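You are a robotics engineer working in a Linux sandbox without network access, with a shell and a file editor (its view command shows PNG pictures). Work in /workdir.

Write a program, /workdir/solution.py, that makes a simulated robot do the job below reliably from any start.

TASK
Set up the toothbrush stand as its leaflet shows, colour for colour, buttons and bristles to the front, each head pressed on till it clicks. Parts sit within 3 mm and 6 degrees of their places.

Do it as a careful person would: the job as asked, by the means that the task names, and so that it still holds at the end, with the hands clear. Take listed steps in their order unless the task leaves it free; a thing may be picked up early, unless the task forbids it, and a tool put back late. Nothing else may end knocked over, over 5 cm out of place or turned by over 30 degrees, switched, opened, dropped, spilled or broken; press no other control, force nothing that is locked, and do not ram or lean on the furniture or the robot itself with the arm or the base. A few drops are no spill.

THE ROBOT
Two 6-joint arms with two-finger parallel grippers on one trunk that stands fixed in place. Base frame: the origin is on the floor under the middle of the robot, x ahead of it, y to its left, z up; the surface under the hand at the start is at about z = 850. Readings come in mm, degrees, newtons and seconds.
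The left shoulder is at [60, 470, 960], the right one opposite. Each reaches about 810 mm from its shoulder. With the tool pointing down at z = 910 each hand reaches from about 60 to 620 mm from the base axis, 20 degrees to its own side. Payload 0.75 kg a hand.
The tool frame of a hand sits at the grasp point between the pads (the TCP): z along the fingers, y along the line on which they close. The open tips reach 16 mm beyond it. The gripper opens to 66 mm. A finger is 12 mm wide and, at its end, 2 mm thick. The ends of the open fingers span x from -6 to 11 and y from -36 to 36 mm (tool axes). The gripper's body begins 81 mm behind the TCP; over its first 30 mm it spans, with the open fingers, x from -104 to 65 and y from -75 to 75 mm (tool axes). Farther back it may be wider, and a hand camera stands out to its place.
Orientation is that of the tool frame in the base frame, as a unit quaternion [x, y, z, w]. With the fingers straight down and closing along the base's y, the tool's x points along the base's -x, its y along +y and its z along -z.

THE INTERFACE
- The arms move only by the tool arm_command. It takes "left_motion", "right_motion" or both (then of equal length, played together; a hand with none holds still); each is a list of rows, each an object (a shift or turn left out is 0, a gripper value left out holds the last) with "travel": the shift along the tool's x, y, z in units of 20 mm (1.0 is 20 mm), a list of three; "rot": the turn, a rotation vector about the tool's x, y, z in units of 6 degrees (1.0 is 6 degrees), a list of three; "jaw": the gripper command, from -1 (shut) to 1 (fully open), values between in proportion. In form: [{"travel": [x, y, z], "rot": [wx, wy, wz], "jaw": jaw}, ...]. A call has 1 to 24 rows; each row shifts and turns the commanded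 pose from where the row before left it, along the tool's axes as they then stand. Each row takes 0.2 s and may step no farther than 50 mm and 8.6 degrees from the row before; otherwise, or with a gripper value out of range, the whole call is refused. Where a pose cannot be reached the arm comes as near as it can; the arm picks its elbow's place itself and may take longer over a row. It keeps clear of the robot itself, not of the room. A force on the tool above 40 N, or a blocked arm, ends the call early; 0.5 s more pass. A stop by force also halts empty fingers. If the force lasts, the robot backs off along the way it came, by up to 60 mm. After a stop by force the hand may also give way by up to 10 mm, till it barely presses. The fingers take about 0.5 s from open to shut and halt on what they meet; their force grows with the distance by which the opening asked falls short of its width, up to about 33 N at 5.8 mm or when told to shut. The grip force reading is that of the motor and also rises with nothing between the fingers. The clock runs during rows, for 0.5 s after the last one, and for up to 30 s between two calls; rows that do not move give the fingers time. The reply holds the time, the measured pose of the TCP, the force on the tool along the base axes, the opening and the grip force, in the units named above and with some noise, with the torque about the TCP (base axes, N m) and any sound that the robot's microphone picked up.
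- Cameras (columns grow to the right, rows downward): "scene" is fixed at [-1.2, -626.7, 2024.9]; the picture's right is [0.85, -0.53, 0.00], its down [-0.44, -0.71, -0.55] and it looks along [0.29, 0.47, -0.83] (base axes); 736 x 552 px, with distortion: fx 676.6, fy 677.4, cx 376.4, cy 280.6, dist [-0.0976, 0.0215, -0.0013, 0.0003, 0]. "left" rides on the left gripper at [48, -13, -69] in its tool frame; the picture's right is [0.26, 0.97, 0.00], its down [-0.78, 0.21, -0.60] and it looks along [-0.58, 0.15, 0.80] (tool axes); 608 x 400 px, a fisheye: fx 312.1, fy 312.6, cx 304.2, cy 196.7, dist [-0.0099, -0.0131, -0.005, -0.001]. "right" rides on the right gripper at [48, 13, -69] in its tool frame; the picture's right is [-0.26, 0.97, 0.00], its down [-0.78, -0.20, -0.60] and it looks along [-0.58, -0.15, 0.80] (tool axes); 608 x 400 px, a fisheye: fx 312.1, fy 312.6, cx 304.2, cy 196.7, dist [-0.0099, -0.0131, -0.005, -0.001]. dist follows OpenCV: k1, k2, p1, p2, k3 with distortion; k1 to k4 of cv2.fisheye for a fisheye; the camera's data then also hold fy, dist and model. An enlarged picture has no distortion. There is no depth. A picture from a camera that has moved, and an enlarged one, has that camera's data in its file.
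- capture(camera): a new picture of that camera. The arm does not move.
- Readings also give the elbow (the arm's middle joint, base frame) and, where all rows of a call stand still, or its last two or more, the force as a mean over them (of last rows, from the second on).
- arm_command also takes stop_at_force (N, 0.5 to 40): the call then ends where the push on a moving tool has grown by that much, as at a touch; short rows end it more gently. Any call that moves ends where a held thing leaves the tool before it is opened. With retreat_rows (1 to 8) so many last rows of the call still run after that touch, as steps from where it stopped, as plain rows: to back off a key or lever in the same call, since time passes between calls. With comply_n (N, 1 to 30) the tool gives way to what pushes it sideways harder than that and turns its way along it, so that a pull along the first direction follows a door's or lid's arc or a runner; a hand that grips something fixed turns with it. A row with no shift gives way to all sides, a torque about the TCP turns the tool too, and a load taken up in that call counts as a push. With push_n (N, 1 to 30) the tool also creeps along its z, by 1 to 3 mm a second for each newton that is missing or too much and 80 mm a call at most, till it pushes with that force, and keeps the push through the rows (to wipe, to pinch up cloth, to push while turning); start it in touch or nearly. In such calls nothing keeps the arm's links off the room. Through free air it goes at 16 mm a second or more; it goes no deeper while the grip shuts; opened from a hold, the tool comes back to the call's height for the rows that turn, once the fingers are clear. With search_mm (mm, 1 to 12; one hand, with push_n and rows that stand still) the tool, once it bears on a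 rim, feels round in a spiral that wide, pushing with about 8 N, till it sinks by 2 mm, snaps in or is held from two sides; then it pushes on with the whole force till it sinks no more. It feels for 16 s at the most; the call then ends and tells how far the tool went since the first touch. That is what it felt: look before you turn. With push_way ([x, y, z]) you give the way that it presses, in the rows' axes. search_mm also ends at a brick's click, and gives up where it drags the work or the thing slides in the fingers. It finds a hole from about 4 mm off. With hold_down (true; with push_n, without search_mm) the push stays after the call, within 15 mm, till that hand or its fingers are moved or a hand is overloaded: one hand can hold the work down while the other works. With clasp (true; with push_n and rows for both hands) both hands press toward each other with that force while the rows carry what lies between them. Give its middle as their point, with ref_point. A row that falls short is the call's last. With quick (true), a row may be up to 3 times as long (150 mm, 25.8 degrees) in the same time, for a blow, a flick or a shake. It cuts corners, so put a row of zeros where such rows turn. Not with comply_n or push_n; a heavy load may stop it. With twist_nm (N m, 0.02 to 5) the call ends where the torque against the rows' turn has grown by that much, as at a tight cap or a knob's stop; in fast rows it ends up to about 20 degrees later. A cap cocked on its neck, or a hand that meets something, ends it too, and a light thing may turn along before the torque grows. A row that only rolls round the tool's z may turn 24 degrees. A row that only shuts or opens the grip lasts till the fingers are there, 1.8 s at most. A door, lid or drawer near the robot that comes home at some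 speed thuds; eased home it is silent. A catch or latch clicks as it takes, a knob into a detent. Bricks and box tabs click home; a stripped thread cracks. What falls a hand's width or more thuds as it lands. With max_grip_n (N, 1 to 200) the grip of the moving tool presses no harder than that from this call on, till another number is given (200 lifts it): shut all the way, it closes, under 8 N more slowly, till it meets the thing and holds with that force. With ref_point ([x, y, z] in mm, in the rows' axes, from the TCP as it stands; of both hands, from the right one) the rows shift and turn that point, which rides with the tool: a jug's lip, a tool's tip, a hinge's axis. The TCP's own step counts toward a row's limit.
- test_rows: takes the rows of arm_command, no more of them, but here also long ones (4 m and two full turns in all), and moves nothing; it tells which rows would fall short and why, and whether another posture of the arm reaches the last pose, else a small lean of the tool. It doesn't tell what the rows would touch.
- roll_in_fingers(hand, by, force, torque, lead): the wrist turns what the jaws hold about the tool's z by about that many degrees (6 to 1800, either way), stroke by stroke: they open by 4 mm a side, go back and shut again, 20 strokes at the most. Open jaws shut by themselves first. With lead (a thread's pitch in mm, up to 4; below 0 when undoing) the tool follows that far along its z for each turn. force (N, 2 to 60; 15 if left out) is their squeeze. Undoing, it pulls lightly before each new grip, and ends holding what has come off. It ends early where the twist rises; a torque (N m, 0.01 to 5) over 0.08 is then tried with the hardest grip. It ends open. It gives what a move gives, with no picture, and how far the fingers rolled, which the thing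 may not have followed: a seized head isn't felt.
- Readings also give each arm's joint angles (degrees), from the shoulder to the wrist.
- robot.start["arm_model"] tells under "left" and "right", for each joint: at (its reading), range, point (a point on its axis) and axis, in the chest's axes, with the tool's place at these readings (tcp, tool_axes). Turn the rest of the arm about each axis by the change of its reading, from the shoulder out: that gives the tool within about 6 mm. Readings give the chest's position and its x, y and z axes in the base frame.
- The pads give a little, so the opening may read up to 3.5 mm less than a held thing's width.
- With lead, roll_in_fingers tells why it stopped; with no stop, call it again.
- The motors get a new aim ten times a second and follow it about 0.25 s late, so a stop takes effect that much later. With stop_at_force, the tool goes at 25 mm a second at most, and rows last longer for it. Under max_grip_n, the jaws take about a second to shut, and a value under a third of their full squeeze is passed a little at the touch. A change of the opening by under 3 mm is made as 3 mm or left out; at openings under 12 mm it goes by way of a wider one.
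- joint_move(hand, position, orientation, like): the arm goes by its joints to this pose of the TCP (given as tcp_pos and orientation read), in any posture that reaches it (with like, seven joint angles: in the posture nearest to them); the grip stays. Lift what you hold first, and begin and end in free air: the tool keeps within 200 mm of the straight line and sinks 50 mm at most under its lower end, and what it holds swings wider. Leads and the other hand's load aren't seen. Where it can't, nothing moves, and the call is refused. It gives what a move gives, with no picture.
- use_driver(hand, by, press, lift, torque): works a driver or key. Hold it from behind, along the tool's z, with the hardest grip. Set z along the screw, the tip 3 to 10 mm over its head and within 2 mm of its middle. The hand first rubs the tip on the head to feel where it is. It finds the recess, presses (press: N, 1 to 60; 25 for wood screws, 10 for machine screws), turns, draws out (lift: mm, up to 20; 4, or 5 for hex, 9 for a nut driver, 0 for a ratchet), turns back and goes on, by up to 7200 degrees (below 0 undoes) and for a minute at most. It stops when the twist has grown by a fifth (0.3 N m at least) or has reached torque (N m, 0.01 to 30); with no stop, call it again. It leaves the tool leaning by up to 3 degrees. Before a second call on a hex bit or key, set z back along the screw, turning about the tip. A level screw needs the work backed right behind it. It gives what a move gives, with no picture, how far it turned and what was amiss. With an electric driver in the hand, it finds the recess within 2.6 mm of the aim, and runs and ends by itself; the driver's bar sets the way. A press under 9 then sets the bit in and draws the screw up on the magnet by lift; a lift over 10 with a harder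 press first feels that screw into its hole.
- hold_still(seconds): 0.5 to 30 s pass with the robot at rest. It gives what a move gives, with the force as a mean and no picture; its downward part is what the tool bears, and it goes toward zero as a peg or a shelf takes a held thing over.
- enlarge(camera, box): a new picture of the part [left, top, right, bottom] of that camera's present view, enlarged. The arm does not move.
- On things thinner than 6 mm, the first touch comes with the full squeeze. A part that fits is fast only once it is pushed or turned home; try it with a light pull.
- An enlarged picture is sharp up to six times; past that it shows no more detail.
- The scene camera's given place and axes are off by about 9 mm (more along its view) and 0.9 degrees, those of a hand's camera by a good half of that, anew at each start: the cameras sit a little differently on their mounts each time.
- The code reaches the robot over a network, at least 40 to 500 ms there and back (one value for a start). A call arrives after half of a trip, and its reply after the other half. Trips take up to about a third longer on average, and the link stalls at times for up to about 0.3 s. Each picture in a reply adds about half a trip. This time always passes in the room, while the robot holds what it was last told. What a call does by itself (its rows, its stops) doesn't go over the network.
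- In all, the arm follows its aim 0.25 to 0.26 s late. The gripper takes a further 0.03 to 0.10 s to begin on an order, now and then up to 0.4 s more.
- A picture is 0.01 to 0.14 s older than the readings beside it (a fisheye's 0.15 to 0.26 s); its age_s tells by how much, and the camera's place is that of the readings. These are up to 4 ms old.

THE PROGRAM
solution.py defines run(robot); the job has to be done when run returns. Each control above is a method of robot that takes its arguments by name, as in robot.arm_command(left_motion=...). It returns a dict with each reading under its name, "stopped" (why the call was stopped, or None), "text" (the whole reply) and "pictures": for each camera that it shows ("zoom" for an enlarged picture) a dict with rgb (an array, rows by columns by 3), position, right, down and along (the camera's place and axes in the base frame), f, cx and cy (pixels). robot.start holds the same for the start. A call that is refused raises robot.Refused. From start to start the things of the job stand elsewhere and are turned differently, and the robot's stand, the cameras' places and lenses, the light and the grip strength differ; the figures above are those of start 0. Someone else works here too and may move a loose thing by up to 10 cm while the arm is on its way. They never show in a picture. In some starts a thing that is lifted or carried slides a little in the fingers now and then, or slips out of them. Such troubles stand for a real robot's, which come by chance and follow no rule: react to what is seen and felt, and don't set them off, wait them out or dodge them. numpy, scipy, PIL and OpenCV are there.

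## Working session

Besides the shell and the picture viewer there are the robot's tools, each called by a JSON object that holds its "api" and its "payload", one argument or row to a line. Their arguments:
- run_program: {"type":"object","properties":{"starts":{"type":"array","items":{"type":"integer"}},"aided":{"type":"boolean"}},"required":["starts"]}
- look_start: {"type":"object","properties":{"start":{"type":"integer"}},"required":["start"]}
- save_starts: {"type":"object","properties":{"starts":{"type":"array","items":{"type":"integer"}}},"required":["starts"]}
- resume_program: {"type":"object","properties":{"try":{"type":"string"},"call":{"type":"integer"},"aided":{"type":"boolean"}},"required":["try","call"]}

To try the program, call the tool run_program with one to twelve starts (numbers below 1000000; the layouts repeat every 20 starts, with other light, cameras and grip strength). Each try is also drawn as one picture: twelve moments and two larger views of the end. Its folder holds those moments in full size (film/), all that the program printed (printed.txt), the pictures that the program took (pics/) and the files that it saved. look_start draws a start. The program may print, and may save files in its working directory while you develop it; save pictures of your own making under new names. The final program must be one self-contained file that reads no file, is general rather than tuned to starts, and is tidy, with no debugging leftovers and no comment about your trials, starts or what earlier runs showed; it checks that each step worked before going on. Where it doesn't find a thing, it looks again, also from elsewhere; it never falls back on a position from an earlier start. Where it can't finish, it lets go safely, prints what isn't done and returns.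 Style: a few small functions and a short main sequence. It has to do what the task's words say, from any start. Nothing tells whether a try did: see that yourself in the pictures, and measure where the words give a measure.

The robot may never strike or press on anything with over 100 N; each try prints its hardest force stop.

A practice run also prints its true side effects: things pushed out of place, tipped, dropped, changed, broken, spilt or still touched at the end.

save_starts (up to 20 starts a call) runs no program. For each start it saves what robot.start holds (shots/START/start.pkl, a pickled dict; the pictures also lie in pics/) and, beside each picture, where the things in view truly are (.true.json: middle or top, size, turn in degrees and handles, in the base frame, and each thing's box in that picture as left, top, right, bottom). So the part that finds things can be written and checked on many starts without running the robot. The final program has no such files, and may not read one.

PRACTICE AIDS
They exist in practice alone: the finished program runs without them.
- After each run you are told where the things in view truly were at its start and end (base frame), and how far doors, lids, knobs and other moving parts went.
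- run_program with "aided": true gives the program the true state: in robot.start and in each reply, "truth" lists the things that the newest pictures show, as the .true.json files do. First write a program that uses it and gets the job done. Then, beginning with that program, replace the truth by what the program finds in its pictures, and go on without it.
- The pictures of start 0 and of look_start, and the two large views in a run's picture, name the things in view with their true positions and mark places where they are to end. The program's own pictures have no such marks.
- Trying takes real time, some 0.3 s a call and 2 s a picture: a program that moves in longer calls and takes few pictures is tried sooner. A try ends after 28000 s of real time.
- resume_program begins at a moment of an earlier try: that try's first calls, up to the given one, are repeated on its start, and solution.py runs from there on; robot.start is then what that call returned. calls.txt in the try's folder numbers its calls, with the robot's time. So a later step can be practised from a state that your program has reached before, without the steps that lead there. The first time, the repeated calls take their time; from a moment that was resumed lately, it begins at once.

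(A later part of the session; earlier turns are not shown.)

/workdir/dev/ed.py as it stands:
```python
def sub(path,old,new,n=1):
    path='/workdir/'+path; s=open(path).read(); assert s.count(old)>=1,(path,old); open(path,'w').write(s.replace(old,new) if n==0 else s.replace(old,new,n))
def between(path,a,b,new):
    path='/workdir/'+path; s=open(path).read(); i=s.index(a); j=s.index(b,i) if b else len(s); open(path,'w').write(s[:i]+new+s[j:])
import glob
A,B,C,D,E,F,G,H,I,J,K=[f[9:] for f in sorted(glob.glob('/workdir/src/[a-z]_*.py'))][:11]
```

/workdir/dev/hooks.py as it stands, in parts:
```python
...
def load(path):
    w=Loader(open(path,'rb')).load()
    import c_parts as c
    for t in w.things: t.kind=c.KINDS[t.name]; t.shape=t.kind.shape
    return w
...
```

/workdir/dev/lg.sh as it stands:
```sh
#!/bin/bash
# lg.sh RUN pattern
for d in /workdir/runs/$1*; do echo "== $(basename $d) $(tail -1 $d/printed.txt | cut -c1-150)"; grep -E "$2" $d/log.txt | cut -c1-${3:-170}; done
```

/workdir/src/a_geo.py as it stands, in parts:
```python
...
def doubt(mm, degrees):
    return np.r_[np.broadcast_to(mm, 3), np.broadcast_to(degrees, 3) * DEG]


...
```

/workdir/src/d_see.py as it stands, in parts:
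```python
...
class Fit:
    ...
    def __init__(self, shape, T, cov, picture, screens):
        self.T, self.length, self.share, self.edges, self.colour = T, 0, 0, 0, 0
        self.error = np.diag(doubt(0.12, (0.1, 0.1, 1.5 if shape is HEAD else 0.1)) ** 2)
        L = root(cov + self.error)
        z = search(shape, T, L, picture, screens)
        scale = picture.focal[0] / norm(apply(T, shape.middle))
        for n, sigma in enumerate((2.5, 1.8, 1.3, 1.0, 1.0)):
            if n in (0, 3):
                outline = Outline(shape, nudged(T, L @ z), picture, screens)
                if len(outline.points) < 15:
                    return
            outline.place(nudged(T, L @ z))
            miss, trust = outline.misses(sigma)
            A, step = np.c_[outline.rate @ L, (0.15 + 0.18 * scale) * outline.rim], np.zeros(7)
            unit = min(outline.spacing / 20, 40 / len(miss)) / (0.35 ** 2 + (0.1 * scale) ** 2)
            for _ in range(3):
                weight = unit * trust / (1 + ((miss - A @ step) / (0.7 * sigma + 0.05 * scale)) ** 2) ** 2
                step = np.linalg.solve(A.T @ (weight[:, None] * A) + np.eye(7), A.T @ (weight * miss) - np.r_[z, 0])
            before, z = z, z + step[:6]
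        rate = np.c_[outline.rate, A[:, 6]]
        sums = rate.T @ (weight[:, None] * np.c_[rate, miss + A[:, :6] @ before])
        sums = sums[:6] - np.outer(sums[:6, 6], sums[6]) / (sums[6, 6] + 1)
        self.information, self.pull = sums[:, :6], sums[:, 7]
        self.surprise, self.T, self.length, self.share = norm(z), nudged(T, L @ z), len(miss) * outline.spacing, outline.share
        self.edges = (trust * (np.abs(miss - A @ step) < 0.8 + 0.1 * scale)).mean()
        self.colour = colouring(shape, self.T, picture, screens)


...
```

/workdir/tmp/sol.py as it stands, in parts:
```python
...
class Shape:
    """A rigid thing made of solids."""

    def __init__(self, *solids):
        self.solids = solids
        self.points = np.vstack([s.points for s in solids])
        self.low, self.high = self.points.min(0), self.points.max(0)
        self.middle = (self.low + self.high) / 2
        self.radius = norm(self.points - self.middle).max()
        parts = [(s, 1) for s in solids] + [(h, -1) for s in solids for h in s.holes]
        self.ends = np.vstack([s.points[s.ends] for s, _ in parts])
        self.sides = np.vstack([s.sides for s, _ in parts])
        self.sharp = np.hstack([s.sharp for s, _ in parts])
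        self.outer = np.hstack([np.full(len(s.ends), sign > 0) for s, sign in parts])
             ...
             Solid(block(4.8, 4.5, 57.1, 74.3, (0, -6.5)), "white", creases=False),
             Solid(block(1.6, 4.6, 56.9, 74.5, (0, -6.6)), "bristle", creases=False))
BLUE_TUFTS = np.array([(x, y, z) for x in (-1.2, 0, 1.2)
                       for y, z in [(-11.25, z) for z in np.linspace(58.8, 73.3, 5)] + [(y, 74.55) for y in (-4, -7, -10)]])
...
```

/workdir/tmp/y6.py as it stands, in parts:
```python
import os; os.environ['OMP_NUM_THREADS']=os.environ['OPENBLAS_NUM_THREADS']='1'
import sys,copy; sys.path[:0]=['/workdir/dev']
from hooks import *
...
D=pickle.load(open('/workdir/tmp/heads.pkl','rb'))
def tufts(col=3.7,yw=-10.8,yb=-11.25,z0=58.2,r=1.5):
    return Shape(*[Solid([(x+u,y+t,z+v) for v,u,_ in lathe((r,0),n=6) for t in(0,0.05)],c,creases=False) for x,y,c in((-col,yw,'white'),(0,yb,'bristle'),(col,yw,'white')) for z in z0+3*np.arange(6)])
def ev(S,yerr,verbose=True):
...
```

```bash
cd /workdir/tmp; sed -i "s/def tufts(col=3.7,/def tufts(p=3,col=3.7,/; s/z0+3\*np.arange(6)/z0+p*np.arange(6)/" y6.py; cat > y7.py <<'E'
from y6 import *
for y,kw,ye in[(-11,dict(z0=58.3),4),(-10.6,dict(z0=58.2),4),(-11,dict(z0=58.3,col=3.75,p=3.03),4),(-10.6,dict(z0=58.1,col=3.8,p=3.04),4),(-11,dict(z0=58.3,col=3.75,p=3.03),2.5),(-11,dict(z0=58.3,col=3.75,p=3.03),1.5)]:
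    print(y,kw,ye,end=' '); ev(tufts(yw=y,yb=y,**kw),ye,False)
E
time python y7.py
```

```text
-11 {'z0': 58.3} 4 64 rms [2.32, 1.97, 1.03] max [6.8 5.4 3.2] edges 0.95 slope [-0.038, 0.044] [-0.06, -0.55, 0.06]
-10.6 {'z0': 58.2} 4 64 rms [2.32, 1.97, 0.94] max [6.8 5.4 3. ] edges 0.95 slope [-0.032, 0.029] [-0.06, -0.75, 0.22]
-11 {'z0': 58.3, 'col': 3.75, 'p': 3.03} 4 64 rms [2.32, 1.97, 0.78] max [6.8 5.4 2.7] edges 0.94 slope [-0.015, 0.059] [-0.08, -0.57, 0.03]
-10.6 {'z0': 58.1, 'col': 3.8, 'p': 3.04} 4 64 rms [2.32, 1.97, 0.69] max [6.8 5.4 2. ] edges 0.95 slope [0.015, 0.065] [-0.1, -0.91, 0.25]
-11 {'z0': 58.3, 'col': 3.75, 'p': 3.03} 2.5 64 rms [2.32, 2.11, 0.81] max [6.8 5.5 2.5] edges 0.94 slope [-0.011, 0.014] [-0.08, -0.56, 0.03]
-11 {'z0': 58.3, 'col': 3.75, 'p': 3.03} 1.5 64 rms [2.32, 2.33, 1.02] max [6.8 5.6 3. ] edges 0.94 slope [-0.003, -0.084] [-0.09, -0.52, 0.03]
real	1m6.839s
user	1m4.133s
sys	0m2.589s
```

```bash
cd /workdir; python - <<'E'
import sys; sys.path[:0]=['/workdir/dev']
from ed import *
sub(B,'''    """A rigid thing made of solids."""

    def __init__(self, *solids):
        self.solids = solids
''','''    """A rigid thing made of solids; error tells how far off a pose found by its outline may be."""

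    def __init__(self, *solids, error=doubt(0.12, 0.1)):
        self.solids, self.error = solids, np.diag(error ** 2)
''')
sub(D,'''        self.error = np.diag(doubt(0.12, (0.1, 0.1, 1.5 if shape is HEAD else 0.1)) ** 2)
''','''        self.error = shape.error
''')
sub(C,'''"bristle", creases=False))
''','''"bristle", creases=False), error=doubt(0.12, (0.1, 0.1, 3)))
''')
E
cd tmp; sed -i "s/def tufts(p=3,/def tufts(e=doubt(.12,.1),p=3,/; s/for z in z0+p\*np.arange(6)\])/for z in z0+p*np.arange(6)],error=e)/" y6.py; cat > y7.py <<'E'
from y6 import *
e=doubt((.05,.7,.7),.1)
for y,kw,ye in[(-11.5,dict(z0=58.35,col=3.8,p=3.04),3),(-11.5,dict(z0=58.35,col=3.8,p=3.04,e=e),3),(-11.5,dict(z0=58.35,col=3.75,p=3.0,e=e),3),(-11.5,dict(z0=58.35,col=3.8,p=3.0,e=e),3),(-11.2,dict(z0=58.3,col=3.8,p=3.04),3),(-11.5,dict(z0=58.3,col=3.85,p=3.06),3)]:
    print(y,kw,ye,end=' '); ev(tufts(yw=y,yb=y,**kw),ye,False)
E
time python y7.py
```

```text
-11.5 {'z0': 58.35, 'col': 3.8, 'p': 3.04} 3 64 rms [2.32, 2.08, 0.73] max [6.8 5.4 2.6] edges 0.92 slope [0.002, 0.018] [-0.09, -0.28, -0.11]
-11.5 {'z0': 58.35, 'col': 3.8, 'p': 3.04, 'e': array([0.1, 0.7, 0.7, 0. , 0. , 0. ])} 3 64 rms [2.32, 2.08, 0.71] max [6.8 5.4 2.3] edges 0.95 slope [0.018, 0.055] [-0.08, 0.22, 0.06]
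-11.5 {'z0': 58.35, 'col': 3.75, 'p': 3.0, 'e': array([0.1, 0.7, 0.7, 0. , 0. , 0. ])} 3 64 rms [2.32, 2.08, 0.78] max [6.8 5.4 2.4] edges 0.95 slope [-0.015, 0.051] [-0.07, -0.05, 0.02]
-11.5 {'z0': 58.35, 'col': 3.8, 'p': 3.0, 'e': array([0.1, 0.7, 0.7, 0. , 0. , 0. ])} 3 64 rms [2.32, 2.08, 0.7] max [6.8 5.4 2.3] edges 0.96 slope [0.012, 0.076] [-0.06, 0.23, 0.12]
-11.2 {'z0': 58.3, 'col': 3.8, 'p': 3.04} 3 64 rms [2.32, 2.08, 0.7] max [6.8 5.4 2.3] edges 0.93 slope [0.008, 0.041] [-0.1, -0.49, -0.01]
-11.5 {'z0': 58.3, 'col': 3.85, 'p': 3.06} 3 64 rms [2.32, 2.08, 0.86] max [6.8 5.4 2.4] edges 0.88 slope [0.023, -0.032] [-0.11, -0.25, -0.09]
real	1m8.558s
user	1m6.325s
sys	0m2.017s
```

```bash
cd /workdir; dev/lg.sh 04[23] "END (tube|cover|floss|cup|bar)|TRUE (tube|cover|floss|cup|bar)" 140 | awk '/END/{e=$0; next} /TRUE/{sub(/.*END [a-z]+ /,"",e); print $0, "  END", e; next} {print}' | cut -c1-190
```

```text
== 042_start21 done
[165] TRUE bar at [ 0.5 28.1 31. ] yaw 1 tilt 0 | est [ 0.7 27.7 30.4] yaw 0.3 age 0   END True True [ 0.7 -0.3 -0.6 -0.3  0.   0.3]
[680] TRUE cover at [-64.4  24.7 233. ] yaw -1 tilt 3 | est [-65.7  24.9 233.1] yaw -1.1 age 0   END True True [-0.3  1.3 -0.6  2.9 -0.5 -1.8]
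[727] TRUE cover at [ -2.4  25.9 233. ] yaw 1 tilt 2 | est [ -2.7  25.4 233.5] yaw 0.4 age 0   END True True [ 1.7 -1.  -0.  -2.3  0.   0.6]
[807] TRUE cover at [ 63.8  25.4 233. ] yaw 1 tilt 4 | est [ 63.   24.9 233.8] yaw 0.6 age 0   END True True [ 0.1 -1.   0.2 -4.5  0.4 -0.3]
[827] TRUE cover at [ 63.8  25.4 233. ] yaw 1 tilt 3 | est [ 63.   25.1 233.9] yaw 0.7 age 0   END True True [ 0.2 -0.8  0.1 -3.   0.1 -0.1]
[867] TRUE cup at [-78.6 -29.2  62. ] yaw -0 tilt 0 | est [-78.7 -29.   61.7] yaw 0.0 age 0   END True True [-0.7  0.  -0.3 -0.1  0.  -1.9]
[916] TRUE tube at [ -1.4 -30.1  84. ] yaw 1 tilt 0 | est [ -1.  -29.4  84.3] yaw 4.6 age 0   END True True [-0.9  0.2  0.3 -0.4 -0.   4.6]
[934] TRUE tube at [ -0.4 -30.1  84. ] yaw 1 tilt 0 | est [ -0.2 -29.7  84.3] yaw 3.0 age 0   END True True [-0.2  0.1  0.3 -0.2 -0.   3. ]
[980] TRUE floss at [ 74.6 -29.1  46. ] yaw 1 tilt 0 | est [ 74.5 -29.6  45.5] yaw 1.1 age 0   END True True [-0.5  0.3 -0.5 -0.2 -0.1  1.1]
== 042_start23 done
[138] TRUE bar at [ 0.5 29.  31. ] yaw 0 tilt 0 | est [ 0.6 28.6 30.4] yaw -0.4 age 0   END True True [ 0.6  0.6 -0.6 -0.3  0.  -0.4]
[946] TRUE cover at [-66.4  24.8 233. ] yaw 1 tilt 5 | est [-66.5  24.9 233.5] yaw 1.0 age 0   END True True [ 1.4  1.6 -0.  -0.4 -4.8 -0.3]
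[967] TRUE cover at [-64.4  24.9 233. ] yaw 3 tilt 6 | est [-65.   24.8 233.4] yaw 2.6 age 0   END True True [ 1.3  0.3 -0.3 -0.6 -6.1  1.3]
[983] TRUE cover at [-63.4  24.9 233. ] yaw 1 tilt 7 | est [-64.3  24.6 233.3] yaw 1.0 age 0   END True True [ 1.4 -0.1 -0.4 -0.6 -6.4 -0.3]
[1027] TRUE cover at [ -1.5  26.  233. ] yaw -7 tilt 5 | est [ -2.2  25.4 233.4] yaw -6.9 age 0   END True True [ 1.  -1.1  0.1 -4.6 -0.2 -4.1]
[1047] TRUE cover at [  1.6  25.  233. ] yaw -3 tilt 7 | est [  0.6  25.2 233.4] yaw -2.8 age 0   END True True [-1.6 -1.2  0.  -6.6  0.1  0.1]
[1064] TRUE cover at [ -1.5  26.  233. ] yaw -3 tilt 5 | est [ -2.4  25.6 233.4] yaw -3.4 age 0   END True True [ 1.4 -1.3  0.  -4.9 -0.1 -0.4]
[1111] TRUE cover at [ 64.6  25.1 233. ] yaw 0 tilt 7 | est [ 63.8  24.6 233.6] yaw -0.5 age 0   END True True [ 1.6 -0.4  0.1  0.4 -7.1  0.6]
[1128] TRUE cover at [ 64.6  25.1 233. ] yaw -1 tilt 7 | est [ 63.6  24.7 233.6] yaw -0.2 age 0   END True True [ 1.3  0.   0.1  0.8 -6.4  1. ]
[1144] TRUE cover at [ 63.6  25.1 233. ] yaw 0 tilt 7 | est [ 63.3  24.9 233.5] yaw 0.0 age 0   END True True [ 1.7  0.3  0.   0.3 -6.8  1.1]
[1184] TRUE cup at [-78.5 -29.4  62. ] yaw -0 tilt 0 | est [-77.7 -29.3  61.8] yaw -0.0 age 0   END True True [-0.1 -0.6 -0.2 -0.2  0.2  0.3]
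[1234] TRUE tube at [  0.5 -30.   84. ] yaw 1 tilt 0 | est [  0.9 -29.8  84.6] yaw -0.4 age 0   END True True [ 1.  -0.4  0.6 -0.6 -0.1 -0.4]
[1281] TRUE floss at [ 74.5 -29.7  46. ] yaw 1 tilt 0 | est [ 74.2 -30.1  45.8] yaw 1.1 age 0   END True True [ 0.8  0.2 -0.2  0.3 -0.   1.1]
== 042_start25 done
[224] TRUE bar at [-0.6 27.1 31. ] yaw 0 tilt 0 | est [-0.7 27.4 30.4] yaw -0.1 age 0   END True True [-0.7 -0.5 -0.6 -0.4  0.  -0.1]
[736] TRUE cover at [-65.8  24.5 233. ] yaw 4 tilt 4 | est [-66.8  24.9 233.6] yaw 3.9 age 0   END True True [ 1.1  0.7  0.   0.1 -3.9 -0.9]
[782] TRUE cover at [ -1.7  25.1 233. ] yaw -1 tilt 1 | est [ -2.5  25.2 233.9] yaw -1.9 age 0   END True True [ 0.6 -1.   0.4 -1.1  0.3 -0.6]
[826] TRUE cover at [ 63.4  24.7 233. ] yaw -1 tilt 7 | est [ 61.8  24.6 233.7] yaw -1.0 age 0   END True True [ 1.4 -1.4 -0.1 -6.4 -0.1  1.4]
[842] TRUE cover at [ 64.4  24.7 233. ] yaw -1 tilt 5 | est [ 63.7  24.9 233.8] yaw -1.4 age 0   END True True [-0.2 -1.2 -0.  -4.3 -0.2  1. ]
[859] TRUE cover at [ 65.4  25.6 233. ] yaw -2 tilt 1 | est [ 64.7  25.4 233.9] yaw -2.2 age 0   END True True [-1.2 -1.   0.  -1.  -0.   0.1]
[898] TRUE cup at [-76.7 -30.   62. ] yaw -0 tilt 0 | est [-77.3 -28.   58.9] yaw 0.0 age 0   END True True [ 0.7 -3.1 -2.9 -5.7  0.2  1.9]
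[917] TRUE cup at [-76.7 -30.   62. ] yaw -0 tilt 0 | est [-77.  -28.7  61.5] yaw -0.0 age 0   END True True [ 1.   0.2 -0.5 -0.1 -0.1 -3. ]
[966] TRUE tube at [ -0.6 -30.   84. ] yaw 2 tilt 0 | est [ -1.1 -29.2  84.5] yaw 2.0 age 0   END True True [-0.6  0.2  0.5 -0.6 -0.4  2. ]
[1011] TRUE floss at [ 75.5 -30.   46. ] yaw 2 tilt 0 | est [ 75.7 -30.   45.6] yaw 1.4 age 0   END True True [ 0.7 -0.  -0.4 -0.1 -0.1  1.4]
== 042_start28 done
[239] TRUE bar at [-0.5 29.  31. ] yaw 0 tilt 0 | est [-0.5 28.8 30.4] yaw 0.0 age 0   END True True [-0.5  0.8 -0.6 -0.2  0.1  0. ]
[791] TRUE cover at [-66.4  23.8 233. ] yaw -1 tilt 7 | est [-67.3  23.8 233.5] yaw -0.5 age 0   END True True [ 1.3  0.7  0.2  0.2 -6.2  0.2]
[808] TRUE cover at [-66.4  24.8 233. ] yaw -1 tilt 4 | est [-66.9  24.4 233.7] yaw -1.0 age 0   END True True [ 1.3  0.3  0.1  0.4 -3.3 -0.2]
[854] TRUE cover at [ -0.5  26.  233. ] yaw -2 tilt 2 | est [ -1.7  25.4 233.5] yaw -1.8 age 0   END True True [ 0.3  1.1  0.4  1.8 -0.1 -0.1]
[915] TRUE cover at [ 64.6  25.1 233. ] yaw 0 tilt 3 | est [ 63.   25.  233.6] yaw -0.5 age 0   END True True [ 0.9  0.9  0.2 -0.1 -1.6  1.2]
[959] TRUE cup at [-78.5 -29.4  62. ] yaw -0 tilt 0 | est [-78.8 -28.4  61.9] yaw 0.0 age 0   END True True [-0.7  0.6 -0.1 -0.1 -0.   0. ]
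[1021] TRUE tube at [ -0.5 -29.   84. ] yaw 5 tilt 0 | est [ -0.6 -29.8  84.5] yaw 4.7 age 0   END True True [-0.7  0.5  0.5  0.3  0.1  4.7]
[1041] TRUE tube at [  1.5 -30.   84. ] yaw 1 tilt 0 | est [  1.2 -29.7  84.4] yaw 1.8 age 0   END True True [ 1.6 -0.6  0.4 -0.8 -0.4  1.7]
[1101] TRUE floss at [ 75.5 -29.7  46. ] yaw 2 tilt 0 | est [ 74.6 -29.7  45.7] yaw 1.5 age 0   END True True [-0.3  0.2 -0.3 -0.1 -0.1  1.5]
== 042_start30 FAIL Stuck("the base's pockets are out of reach")
[67] TRUE bar at [-0.1 27.  31. ] yaw -1 tilt 0 | est [-0.2 27.3 30.4] yaw -0.3 age 0   END True True [-0.2 -0.6 -0.6  0.2 -0.  -0.3]
== 042_start33 done
[122] TRUE bar at [-0.5 28.1 31. ] yaw 0 tilt 0 | est [-0.7 28.2 30.4] yaw -0.2 age 0   END True True [-0.7  0.3 -0.6 -0.3  0.  -0.2]
[704] TRUE cover at [-65.8  24.5 233. ] yaw -2 tilt 4 | est [-67.1  25.  232.9] yaw -2.2 age 0   END True True [-1.2  1.1  0.1  3.1  0.1  0.1]
[751] TRUE cover at [  0.3  25.  233. ] yaw -2 tilt 1 | est [ -1.2  25.8 233.6] yaw -1.7 age 0   END True True [-0.1  1.2  0.2  0.9  0.3 -0.8]
[798] TRUE cover at [ 65.4  24.6 233. ] yaw -4 tilt 6 | est [ 64.4  25.2 233.3] yaw -4.4 age 0   END True True [-0.  -1.5  0.1 -6.6 -0.2  1. ]
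[816] TRUE cover at [ 64.4  25.7 233. ] yaw -6 tilt 0 | est [ 62.9  26.  233.6] yaw -6.0 age 0   END True True [ 1.4 -0.9  0.2 -0.5  0.1 -0.6]
[860] TRUE cup at [-78.6 -28.9  62. ] yaw 0 tilt 0 | est [-78.8 -28.3  61.9] yaw -0.0 age 0   END True True [-0.6  1.  -0.1  0.4 -0.  -0.4]
[908] TRUE tube at [  0.4 -31.1  84. ] yaw 0 tilt 0 | est [  0.3 -30.3  84.2] yaw 3.1 age 0   END True True [ 0.3 -0.8  0.2 -0.4  0.1  3.1]
[951] TRUE floss at [ 75.5 -31.   46. ] yaw 1 tilt 0 | est [ 74.4 -30.   45.5] yaw 0.7 age 0   END True True [ 0.5 -0.1 -0.5 -0.2  0.   0.7]
== 042_start38 done
[194] TRUE bar at [-1.1 27.1 31. ] yaw 1 tilt 0 | est [-0.8 27.8 30.4] yaw 0.4 age 0   END True True [-0.8 -0.1 -0.6 -0.2  0.1  0.4]
[691] TRUE cover at [-66.2  23.3 233. ] yaw 2 tilt 3 | est [-67.4  24.8 233.6] yaw 1.9 age 0   END True True [-1.   1.   0.1  3.  -0.1 -0.1]
[736] TRUE cover at [ -2.1  25.1 233. ] yaw 2 tilt 1 | est [ -3.3  26.  233.6] yaw 2.2 age 0   END True True [ 1.6 -0.9  0.  -1.5  0.2  0. ]
[780] TRUE cover at [ 62.9  23.8 233. ] yaw 0 tilt 7 | est [ 61.6  24.8 233.4] yaw -0.6 age 0   END True True [ 1.3  1.5  0.1  0.5 -6.3  0.6]
[796] TRUE cover at [ 62.9  23.8 233. ] yaw -1 tilt 7 | est [ 61.8  25.2 233.2] yaw -1.5 age 0   END True True [ 1.7  1.2 -0.   0.3 -6.6 -0.2]
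[813] TRUE cover at [ 64.9  24.7 233. ] yaw -1 tilt 2 | est [ 64.3  25.7 233.6] yaw -1.0 age 0   END True True [ 1.  -0.9  0.1  0.5 -1.9  0.2]
[853] TRUE cup at [-77.1 -29.3  62. ] yaw -0 tilt 0 | est [-77.  -27.7  59.2] yaw -0.0 age 0   END True True [ 0.3 -2.9 -2.6 -5.3  1.5  0.8]
[870] TRUE cup at [-77.1 -29.3  62. ] yaw -0 tilt 0 | est [-77.3 -28.1  61.9] yaw -0.0 age 0   END True True [ 0.8  0.2 -0.1 -0.4  0.1 -3.4]
[923] TRUE tube at [ -1.1 -31.   84. ] yaw 3 tilt 0 | est [ -1.  -29.5  84.3] yaw 3.6 age 0   END True True [-0.7 -0.1  0.3 -0.6 -0.3  3.6]
[941] TRUE tube at [ -1. -30.  84.] yaw 4 tilt 0 | est [ -1.1 -29.3  84.4] yaw 4.6 age 0   END True True [-0.8  0.1  0.4 -0.6 -0.3  4.6]
[962] TRUE tube at [ -0.1 -31.   84. ] yaw 3 tilt 0 | est [ -0.6 -29.9  84.4] yaw 3.2 age 0   END True True [-0.2 -0.6  0.4 -0.6 -0.3  3.2]
[1004] TRUE floss at [ 76.  -29.7  46. ] yaw 0 tilt 0 | est [ 75.9 -29.4  45.6] yaw 0.2 age 0   END True True [-0.9 -0.5 -0.4  0.1  0.1  0.2]
== 043_start40 The stand is set up.
[302] TRUE bar at [ 1. 29. 31.] yaw 0 tilt 0 | est [ 0.6 28.6 30.8] yaw 0.2 age 0   END True False [ 0.6  0.7 -0.2  0.   0.1  0.2]
[837] TRUE cover at [-65.  25. 233.] yaw -8 tilt 3 | est [-66.1  24.9 233.2] yaw -7.7 age 0   END True False [ 0.1  0.6  0.2  2.7  0.2 -6.6]
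[859] TRUE cover at [-65.  26. 233.] yaw -1 tilt 4 | est [-65.3  25.3 233.5] yaw -0.9 age 0   END True False [ 0.5  1.2  0.1  3.8 -0.5  0.2]
[905] TRUE cover at [ -1.  25. 233.] yaw 1 tilt 2 | est [ -1.8  25.3 233.4] yaw 1.8 age 0   END True False [-0.8  0.9  0.4  1.5  0.   0.5]
[954] TRUE cover at [ 65.  25. 233.] yaw 4 tilt 4 | est [ 64.7  24.8 233.4] yaw 4.4 age 0   END True False [ 1.  -0.5  0.   0.3 -3.4  3. ]
[995] TRUE cup at [-79. -29.  62.] yaw -0 tilt 0 | est [-78.6 -28.6  61.8] yaw 0.0 age 0   END True False [-0.6  0.3 -0.2  0.1 -0.  -0.5]
[1049] TRUE tube at [ -0. -30.  84.] yaw 5 tilt 0 | est [ -0.7 -29.9  84.3] yaw 5.6 age 0   END True False [-0.6 -0.4  0.3 -0.5 -0.   5.6]
[1081] TRUE tube at [  1. -30.  84.] yaw 5 tilt 0 | est [  0.3 -29.8  84.5] yaw 6.0 age 0   END True False [ 0.3 -0.4  0.5 -0.5 -0.   6. ]
[1114] TRUE tube at [ -0. -30.  84.] yaw 6 tilt 0 | est [ -0.9 -28.9  84.4] yaw 6.8 age 0   END True False [-0.7  0.4  0.4 -0.6 -0.2  6.8]
[1172] TRUE floss at [ 75. -30.  46.] yaw 1 tilt 0 | est [ 75.3 -29.7  45.9] yaw 0.8 age 0   END True False [ 0.2  0.4 -0.1  0.3  0.2  0.8]
== 043_start46 Not in place: head
[257] TRUE bar at [ 1. 29. 31.] yaw 0 tilt 0 | est [ 0.5 28.8 30.7] yaw -0.2 age 0   END True False [ 0.5  0.8 -0.3 -0.1  0.1 -0.2]
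[882] TRUE cover at [-67.5  23.8 233. ] yaw 3 tilt 2 | est [-67.6  24.2 233.6] yaw 3.0 age 0   END True False [ 1.   1.9  0.3  0.3 -1.1 -0.1]
[964] TRUE cover at [ -0.3  24.1 233. ] yaw -2 tilt 6 | est [ -0.9  24.  233.9] yaw -1.6 age 0   END True False [ 1.4  0.2  0.4  0.  -5.4 -1. ]
[987] TRUE cover at [  0.7  24.  233. ] yaw -1 tilt 7 | est [  0.4  24.2 233.8] yaw -1.0 age 0   END True False [ 1.4 -0.2  0.2  1.2 -6.6 -0.3]
[1011] TRUE cover at [ -1.2  25.1 233. ] yaw -1 tilt 4 | est [ -2.1  25.4 233.7] yaw -0.4 age 0   END True False [ 1.1  2.2  0.2  0.3 -3.5  0.2]
[1052] TRUE cover at [ 63.9  25.6 233. ] yaw 0 tilt 2 | est [ 63.1  25.6 233.6] yaw 0.0 age 0   END True False [-1.2 -1.6  0.3 -0.1  2.2 -0.3]
[1092] TRUE cup at [-78.3 -29.6  62. ] yaw -0 tilt 0 | est [-78.3 -29.   61.9] yaw 0.0 age 0   END True False [-0.3 -0.3 -0.1 -0.3  0.1  0.2]
[1141] TRUE tube at [  1.9 -30.2  84. ] yaw 2 tilt 0 | est [  0.8 -29.6  84.7] yaw 1.4 age 0   END True False [ 1.  -0.6  0.7 -0.9 -0.2  1.4]
[1185] TRUE floss at [ 75.1 -30.3  46. ] yaw 1 tilt 0 | est [ 74.  -30.7  45.8] yaw 0.6 age 0   END True False [ 0.8  0.6 -0.2 -0.1  0.4  0.6]
== 043_start49 Not in place: cup, tube, floss, cover, cover
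[264] TRUE bar at [ 0. 28. 31.] yaw 1 tilt 0 | est [-0.3 28.2 30.6] yaw 0.5 age 0   END True False [-0.3  0.3 -0.4 -0.   0.1  0.5]
[850] TRUE cover at [-65.9  23.7 233. ] yaw 1 tilt 6 | est [-67.   24.2 232.4] yaw 0.6 age 0   END True False [-0.6  1.4 -1.   5.5 -0.2  1.1]
[875] TRUE cover at [-65.9  24.7 233. ] yaw -2 tilt 1 | est [-66.4  25.2 232.8] yaw -2.1 age 0   END True False [-0.4  1.5 -0.5  0.2  0.1 -1.5]
== 043_start50 Not in place: head, head
[464] TRUE bar at [ 0.4 28.2 31. ] yaw 0 tilt 0 | est [ 0.1 28.2 30.8] yaw -0.0 age 0   END True False [ 0.1  0.4 -0.2  0.1  0.1 -0. ]
[1022] TRUE cover at [-65.4  25.2 233. ] yaw -2 tilt 3 | est [-67.   25.6 232.7] yaw -2.2 age 0   END True False [ 1.1  0.1  0.3 -0.  -2.8 -1.1]
[1068] TRUE cover at [ -0.1  24.2 233. ] yaw 4 tilt 6 | est [ -0.8  24.5 233. ] yaw 3.2 age 0   END True False [-0.2  1.4  0.1  5.5 -0.1  2.3]
[1089] TRUE cover at [ -0.1  24.2 233. ] yaw 2 tilt 7 | est [ -1.   23.6 233.6] yaw 1.3 age 0   END True False [-0.5  0.9  1.   7.2 -0.1  0.5]
[1110] TRUE cover at [ -0.1  24.2 233. ] yaw 2 tilt 4 | est [ -1.1  24.6 232.9] yaw 1.3 age 0   END True False [-0.3  1.6  0.3  4.2 -0.1  0.4]
[1153] TRUE cover at [ 64.4  24.3 233. ] yaw 9 tilt 4 | est [ 63.6  24.7 233. ] yaw 8.5 age 0   END True False [ 0.8 -0.9 -0.1 -3.8 -0.3  5.9]
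[1175] TRUE cover at [ 65.6  25.2 233. ] yaw 6 tilt 0 | est [ 64.4  25.8 233.2] yaw 5.4 age 0   END True False [-0.3 -1.3  0.2 -0.5 -0.4  2.5]
[1219] TRUE cup at [-78.2 -29.7  62. ] yaw -0 tilt 0 | est [-78.4 -29.3  61.7] yaw -0.0 age 0   END True False [-0.6 -0.3 -0.3 -0.1  0.  -0.6]
[1267] TRUE tube at [  0.2 -31.3  84. ] yaw 0 tilt 0 | est [ -0.5 -30.   84.3] yaw 2.3 age 0   END True False [-0.8 -0.5  0.3 -0.5  0.3  2.3]
[1313] TRUE floss at [ 75.9 -30.5  46. ] yaw 0 tilt 0 | est [ 75.1 -30.8  45.7] yaw 0.6 age 0   END True False [-0.2  0.8 -0.3 -0.2  0.2  0.6]
== 043_start51 Not in place: head, head
[143] TRUE bar at [-0.5 29.  31. ] yaw 0 tilt 0 | est [-0.9 28.3 30.7] yaw 0.3 age 0   END True False [ 0.9 -0.4 -0.3 -0.1 -0.1  0.3]
[828] TRUE cover at [-67.4  25.5 233. ] yaw -3 tilt 4 | est [-68.6  25.3 232.9] yaw -2.3 age 0   END True False [-2.3  0.7  0.3  3.   0.6 -2.8]
[848] TRUE cover at [-66.4  25.6 233. ] yaw 0 tilt 4 | est [-67.4  25.8 233. ] yaw 0.2 age 0   END True False [-1.2  1.2  0.2  4.2  1.  -0.2]
[868] TRUE cover at [-64.5  26.7 233. ] yaw 0 tilt 3 | est [-66.   26.1 233.2] yaw 0.1 age 0   END True False [-0.1  1.   0.3  2.6  0.7 -0.3]
[944] TRUE cover at [ -1.3  24.  233. ] yaw 0 tilt 8 | est [ -3.4  24.1 232.9] yaw 0.5 age 0   END True False [-1.4  1.3  0.3  6.6  0.   0.2]
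[969] TRUE cover at [ -2.3  24.9 233. ] yaw 0 tilt 7 | est [ -2.5  24.6 234.1] yaw 0.5 age 0   END True False [-1.7  1.4 -0.1  6.7 -0.7  0.3]
[991] TRUE cover at [ -0.3  25.  233. ] yaw 0 tilt 4 | est [ -2.1  25.2 233.2] yaw 0.1 age 0   END True False [-0.7  1.3  0.1  4.2 -0.  -0.3]
[1076] TRUE cover at [ 63.8  24.4 233. ] yaw 1 tilt 7 | est [ 61.9  25.1 233.3] yaw 1.7 age 0   END True False [-1.4 -1.2  0.2 -0.2  6.6  0.4]
[1100] TRUE cover at [ 65.8  25.5 233. ] yaw 0 tilt 2 | est [ 64.4  25.7 233.5] yaw 0.3 age 0   END True False [-1.   0.8  0.2 -0.2  1.7 -0.9]
[1138] TRUE cup at [-78.6 -28.2  62. ] yaw -0 tilt 0 | est [-79.  -29.3  61.7] yaw 0.0 age 0   END True False [-0.9 -0.1 -0.3 -0.2 -0.2 -0.7]
[1183] TRUE tube at [ -0.4 -30.1  84. ] yaw 0 tilt 0 | est [ -1.1 -29.7  84.4] yaw 2.9 age 0   END True False [ 1.1  0.2  0.5  0.4 -0.   2.9]
[1221] TRUE floss at [ 75.7 -30.1  46. ] yaw 0 tilt 0 | est [ 75.6 -30.7  45.9] yaw 2.3 age 0   END True False [ 0.7 -0.7 -0.1 -0.1 -0.2  2.3]
== 043_start52 The stand is set up.
[255] TRUE bar at [-0.1 28.4 31. ] yaw 0 tilt 0 | est [ 0.1 28.  30.5] yaw 0.2 age 0   END True False [ 0.1  0.1 -0.5  0.   0.   0.2]
[880] TRUE cover at [-63.6  25.4 233. ] yaw 3 tilt 1 | est [-63.9  26.  232.7] yaw 3.3 age 0   END True False [ 1.1 -1.9  0.1 -0.2 -1.4 -0.9]
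[934] TRUE cover at [  2.4  25.  233. ] yaw -1 tilt 5 | est [  2.1  25.2 233. ] yaw -1.2 age 0   END True False [-2.  -1.2  0.3 -4.7  0.3 -1.2]
[961] TRUE cover at [  0.2  24.3 233. ] yaw -2 tilt 6 | est [  0.1  24.8 232.8] yaw -1.0 age 0   END True False [-0.1 -1.3  0.1 -6.2  0.9 -0.9]
[983] TRUE cover at [ -0.6  25.5 233. ] yaw -2 tilt 3 | est [ -0.6  25.2 233. ] yaw -1.2 age 0   END True False [ 0.8 -1.2  0.2 -2.9  0.2 -0.9]
[1063] TRUE cover at [ 65.3  25.  233. ] yaw 0 tilt 4 | est [ 64.6  25.  233.1] yaw 0.8 age 0   END True False [ 0.9  0.1  0.   0.4 -3.  -0.6]
[1103] TRUE cup at [-78.2 -28.9  62. ] yaw 0 tilt 0 | est [-78.1 -29.4  62. ] yaw 0.0 age 0   END True False [-0.2 -0.4 -0.   0.   0.  -0. ]
[1161] TRUE tube at [ -0.1 -29.4  84. ] yaw 10 tilt 0 | est [ -0.1 -28.7  84. ] yaw 11.5 age 0   END True False [-0.2  1.1  0.  -0.2  0.1 11.5]
[1193] TRUE tube at [  0.9 -29.6  84. ] yaw 6 tilt 0 | est [  0.7 -28.8  84.2] yaw 8.4 age 0   END True False [ 0.7  0.6  0.2 -0.6  0.   8.4]
[1220] TRUE tube at [ -0.1 -29.4  84. ] yaw 5 tilt 0 | est [  0.1 -28.4  84.3] yaw 7.8 age 0   END True False [ 0.1  1.1  0.3 -0.4  0.   7.8]
[1325] TRUE floss at [ 73.9 -30.3  46. ] yaw 0 tilt 0 | est [ 74.2 -30.2  45.8] yaw 0.3 age 0   END True False [-0.8 -0.1 -0.2  0.4 -0.1  0.3]
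== 043_start54 Not in place: cup, tube, floss, cover, cover
[276] TRUE bar at [ 0.9 28.1 31. ] yaw 0 tilt 0 | est [ 1.3 29.  30.6] yaw 0.0 age 0   END True False [ 1.3  1.1 -0.4 -0.1  0.1  0. ]
[965] TRUE cover at [-64.8  24.9 233. ] yaw 1 tilt 0 | est [-65.4  25.8 233.7] yaw 0.8 age 0   END True False [ 0.3 -0.9  0.2 -0.1  0.  -0.1]
== 043_start55 Not in place: head
[151] TRUE bar at [-0.5 29.  31. ] yaw 0 tilt 0 | est [-0.9 28.9 30.5] yaw 0.1 age 0   END True False [-0.9  1.  -0.5 -0.   0.   0.1]
[725] TRUE cover at [-66.6  26.2 233. ] yaw -3 tilt 5 | est [-67.4  26.2 233. ] yaw -1.8 age 0   END True False [ 1.3  1.6  0.1 -0.1 -4.9  0. ]
[748] TRUE cover at [-65.6  26.1 233. ] yaw -8 tilt 3 | est [-67.1  25.5 233.4] yaw -5.7 age 0   END True False [ 0.8  1.2  0.3  0.7 -3.4 -3.4]
[794] TRUE cover at [ -0.6  25.  233. ] yaw -3 tilt 6 | est [ -2.3  25.4 233.3] yaw -2.4 age 0   END True False [ 0.7 -1.5  0.2 -6.6 -0.1 -0.2]
[814] TRUE cover at [ -1.6  25.  233. ] yaw -2 tilt 3 | est [ -3.   25.7 233.3] yaw -1.0 age 0   END True False [ 1.8 -1.   0.2 -2.8 -0.3  1.2]
[857] TRUE cover at [ 64.4  24.9 233. ] yaw 0 tilt 1 | est [ 63.5  25.5 233.3] yaw 0.2 age 0   END True False [ 0.8  0.5  0.5  0.8 -1.1 -0. ]
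[898] TRUE cup at [-78.5 -28.6  62. ] yaw -0 tilt 0 | est [-78.5 -29.3  61.6] yaw -0.0 age 0   END True False [-0.6 -0.3 -0.4 -0.1 -0.   0.3]
[947] TRUE tube at [  0.5 -30.   84. ] yaw -2 tilt 0 | est [  0.5 -29.9  84. ] yaw 1.0 age 0   END True False [ 0.4 -0.3  0.1 -0.3  0.1  1. ]
[1021] TRUE floss at [ 74.5 -31.3  46. ] yaw 0 tilt 0 | est [ 74.9 -30.   45.7] yaw -2.3 age 0   END True False [-0.1 -0.1 -0.3 -0.2 -0.2 -2.3]
```

```bash
cd /workdir; ls start0/pics shots/0 shots/0/pics; python - <<'E'
import json,glob
j=json.load(open(sorted(glob.glob('shots/0/pics/*scene*.true.json'))[0]))
t=j['things'] if isinstance(j,dict) else j
if isinstance(j,dict): print([k for k in j])
for x in t: print(x)
E
```

```text
shots/0:
pics
start.pkl

shots/0/pics:
000_left.json
000_left.png
000_left.true.json
000_right.json
000_right.png
000_right.true.json
000_scene.json
000_scene.png
000_scene.true.json

start0/pics:
000_left.json
000_left.png
000_right.json
000_right.png
000_scene.json
000_scene.png
['time_s', 'things']
{'name': 'toothbrush stand base', 'centre': [383.0, 60.0, 869.0], 'size': [240.0, 120.0, 38.0], 'yaw': 175.0, 'tilt': 0, 'foot_top_z': [850.0, 888.0], 'box': [298, 221, 429, 311]}
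{'name': 'brush holder bar', 'centre': [320.0, 288.0, 864.0], 'size': [190.0, 44.0, 18.0], 'yaw': -94.0, 'tilt': 0, 'foot_top_z': [855.0, 873.0], 'box': [258, 168, 312, 240]}
{'name': 'white toothbrush handle', 'centre': [393.0, 273.0, 937.0], 'size': [28.0, 28.0, 165.0], 'yaw': -69.0, 'tilt': 0, 'foot_top_z': [855.0, 1020.0], 'box': [306, 143, 322, 197]}
{'name': 'bristle cover', 'centre': [368.0, -314.0, 867.0], 'size': [21.0, 21.0, 24.0], 'yaw': 140.0, 'tilt': 0, 'foot_top_z': [855.0, 879.0], 'box': [459, 404, 473, 421]}
{'name': 'black toothbrush handle', 'centre': [388.0, 205.0, 937.0], 'size': [28.0, 28.0, 165.0], 'yaw': -124.0, 'tilt': 0, 'foot_top_z': [855.0, 1020.0], 'box': [321, 165, 333, 203]}
{'name': 'yellow ring', 'centre': [474.0, 335.0, 865.0], 'size': [22.0, 21.0, 9.0], 'yaw': -94.0, 'tilt': 0, 'foot_top_z': [861.0, 870.0], 'box': [330, 156, 340, 167]}
{'name': 'bristle cover', 'centre': [307.0, -368.0, 867.0], 'size': [21.0, 21.0, 24.0], 'yaw': 18.0, 'tilt': 0, 'foot_top_z': [855.0, 879.0], 'box': [446, 444, 464, 465]}
{'name': 'pink toothbrush handle', 'centre': [398.0, 341.0, 937.0], 'size': [28.0, 28.0, 165.0], 'yaw': -84.0, 'tilt': 0, 'foot_top_z': [855.0, 1020.0], 'box': [296, 122, 309, 177]}
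{'name': 'green ring', 'centre': [469.0, 267.0, 865.0], 'size': [22.0, 21.0, 9.0], 'yaw': -94.0, 'tilt': 0, 'foot_top_z': [861.0, 870.0]}
{'name': 'bristle cover', 'centre': [359.0, -384.0, 867.0], 'size': [21.0, 21.0, 24.0], 'yaw': 116.0, 'tilt': 0, 'foot_top_z': [855.0, 879.0], 'box': [476, 436, 494, 456]}
{'name': 'rinse cup', 'centre': [387.0, -232.0, 895.0], 'size': [56.0, 56.0, 80.0], 'yaw': 12.0, 'tilt': 0, 'foot_top_z': [855.0, 935.0], 'box': [435, 341, 467, 386]}
{'name': 'mint toothpaste tube', 'centre': [460.0, -281.0, 917.0], 'size': [47.0, 32.0, 124.0], 'yaw': -84.0, 'tilt': 0, 'foot_top_z': [855.0, 979.0], 'box': [487, 334, 515, 382]}
{'name': 'purple floss box', 'centre': [493.0, -336.0, 879.0], 'size': [42.0, 18.0, 48.0], 'yaw': 89.0, 'tilt': 0, 'foot_top_z': [855.0, 903.0], 'box': [517, 369, 541, 399]}
{'name': 'sonic brush head', 'centre': [296.0, -203.0, 893.0], 'size': [15.0, 19.0, 76.0], 'yaw': -104.0, 'tilt': 0, 'foot_top_z': [855.0, 931.0], 'box': [393, 366, 404, 390]}
{'name': 'sonic brush head', 'centre': [302.0, -264.0, 893.0], 'size': [15.0, 19.0, 76.0], 'yaw': -69.0, 'tilt': 0, 'foot_top_z': [855.0, 931.0], 'box': [416, 390, 425, 414]}
{'name': 'sonic brush head', 'centre': [308.0, -324.0, 893.0], 'size': [15.0, 19.0, 76.0], 'yaw': -44.0, 'tilt': 0, 'foot_top_z': [855.0, 931.0], 'box': [437, 417, 448, 439]}
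```

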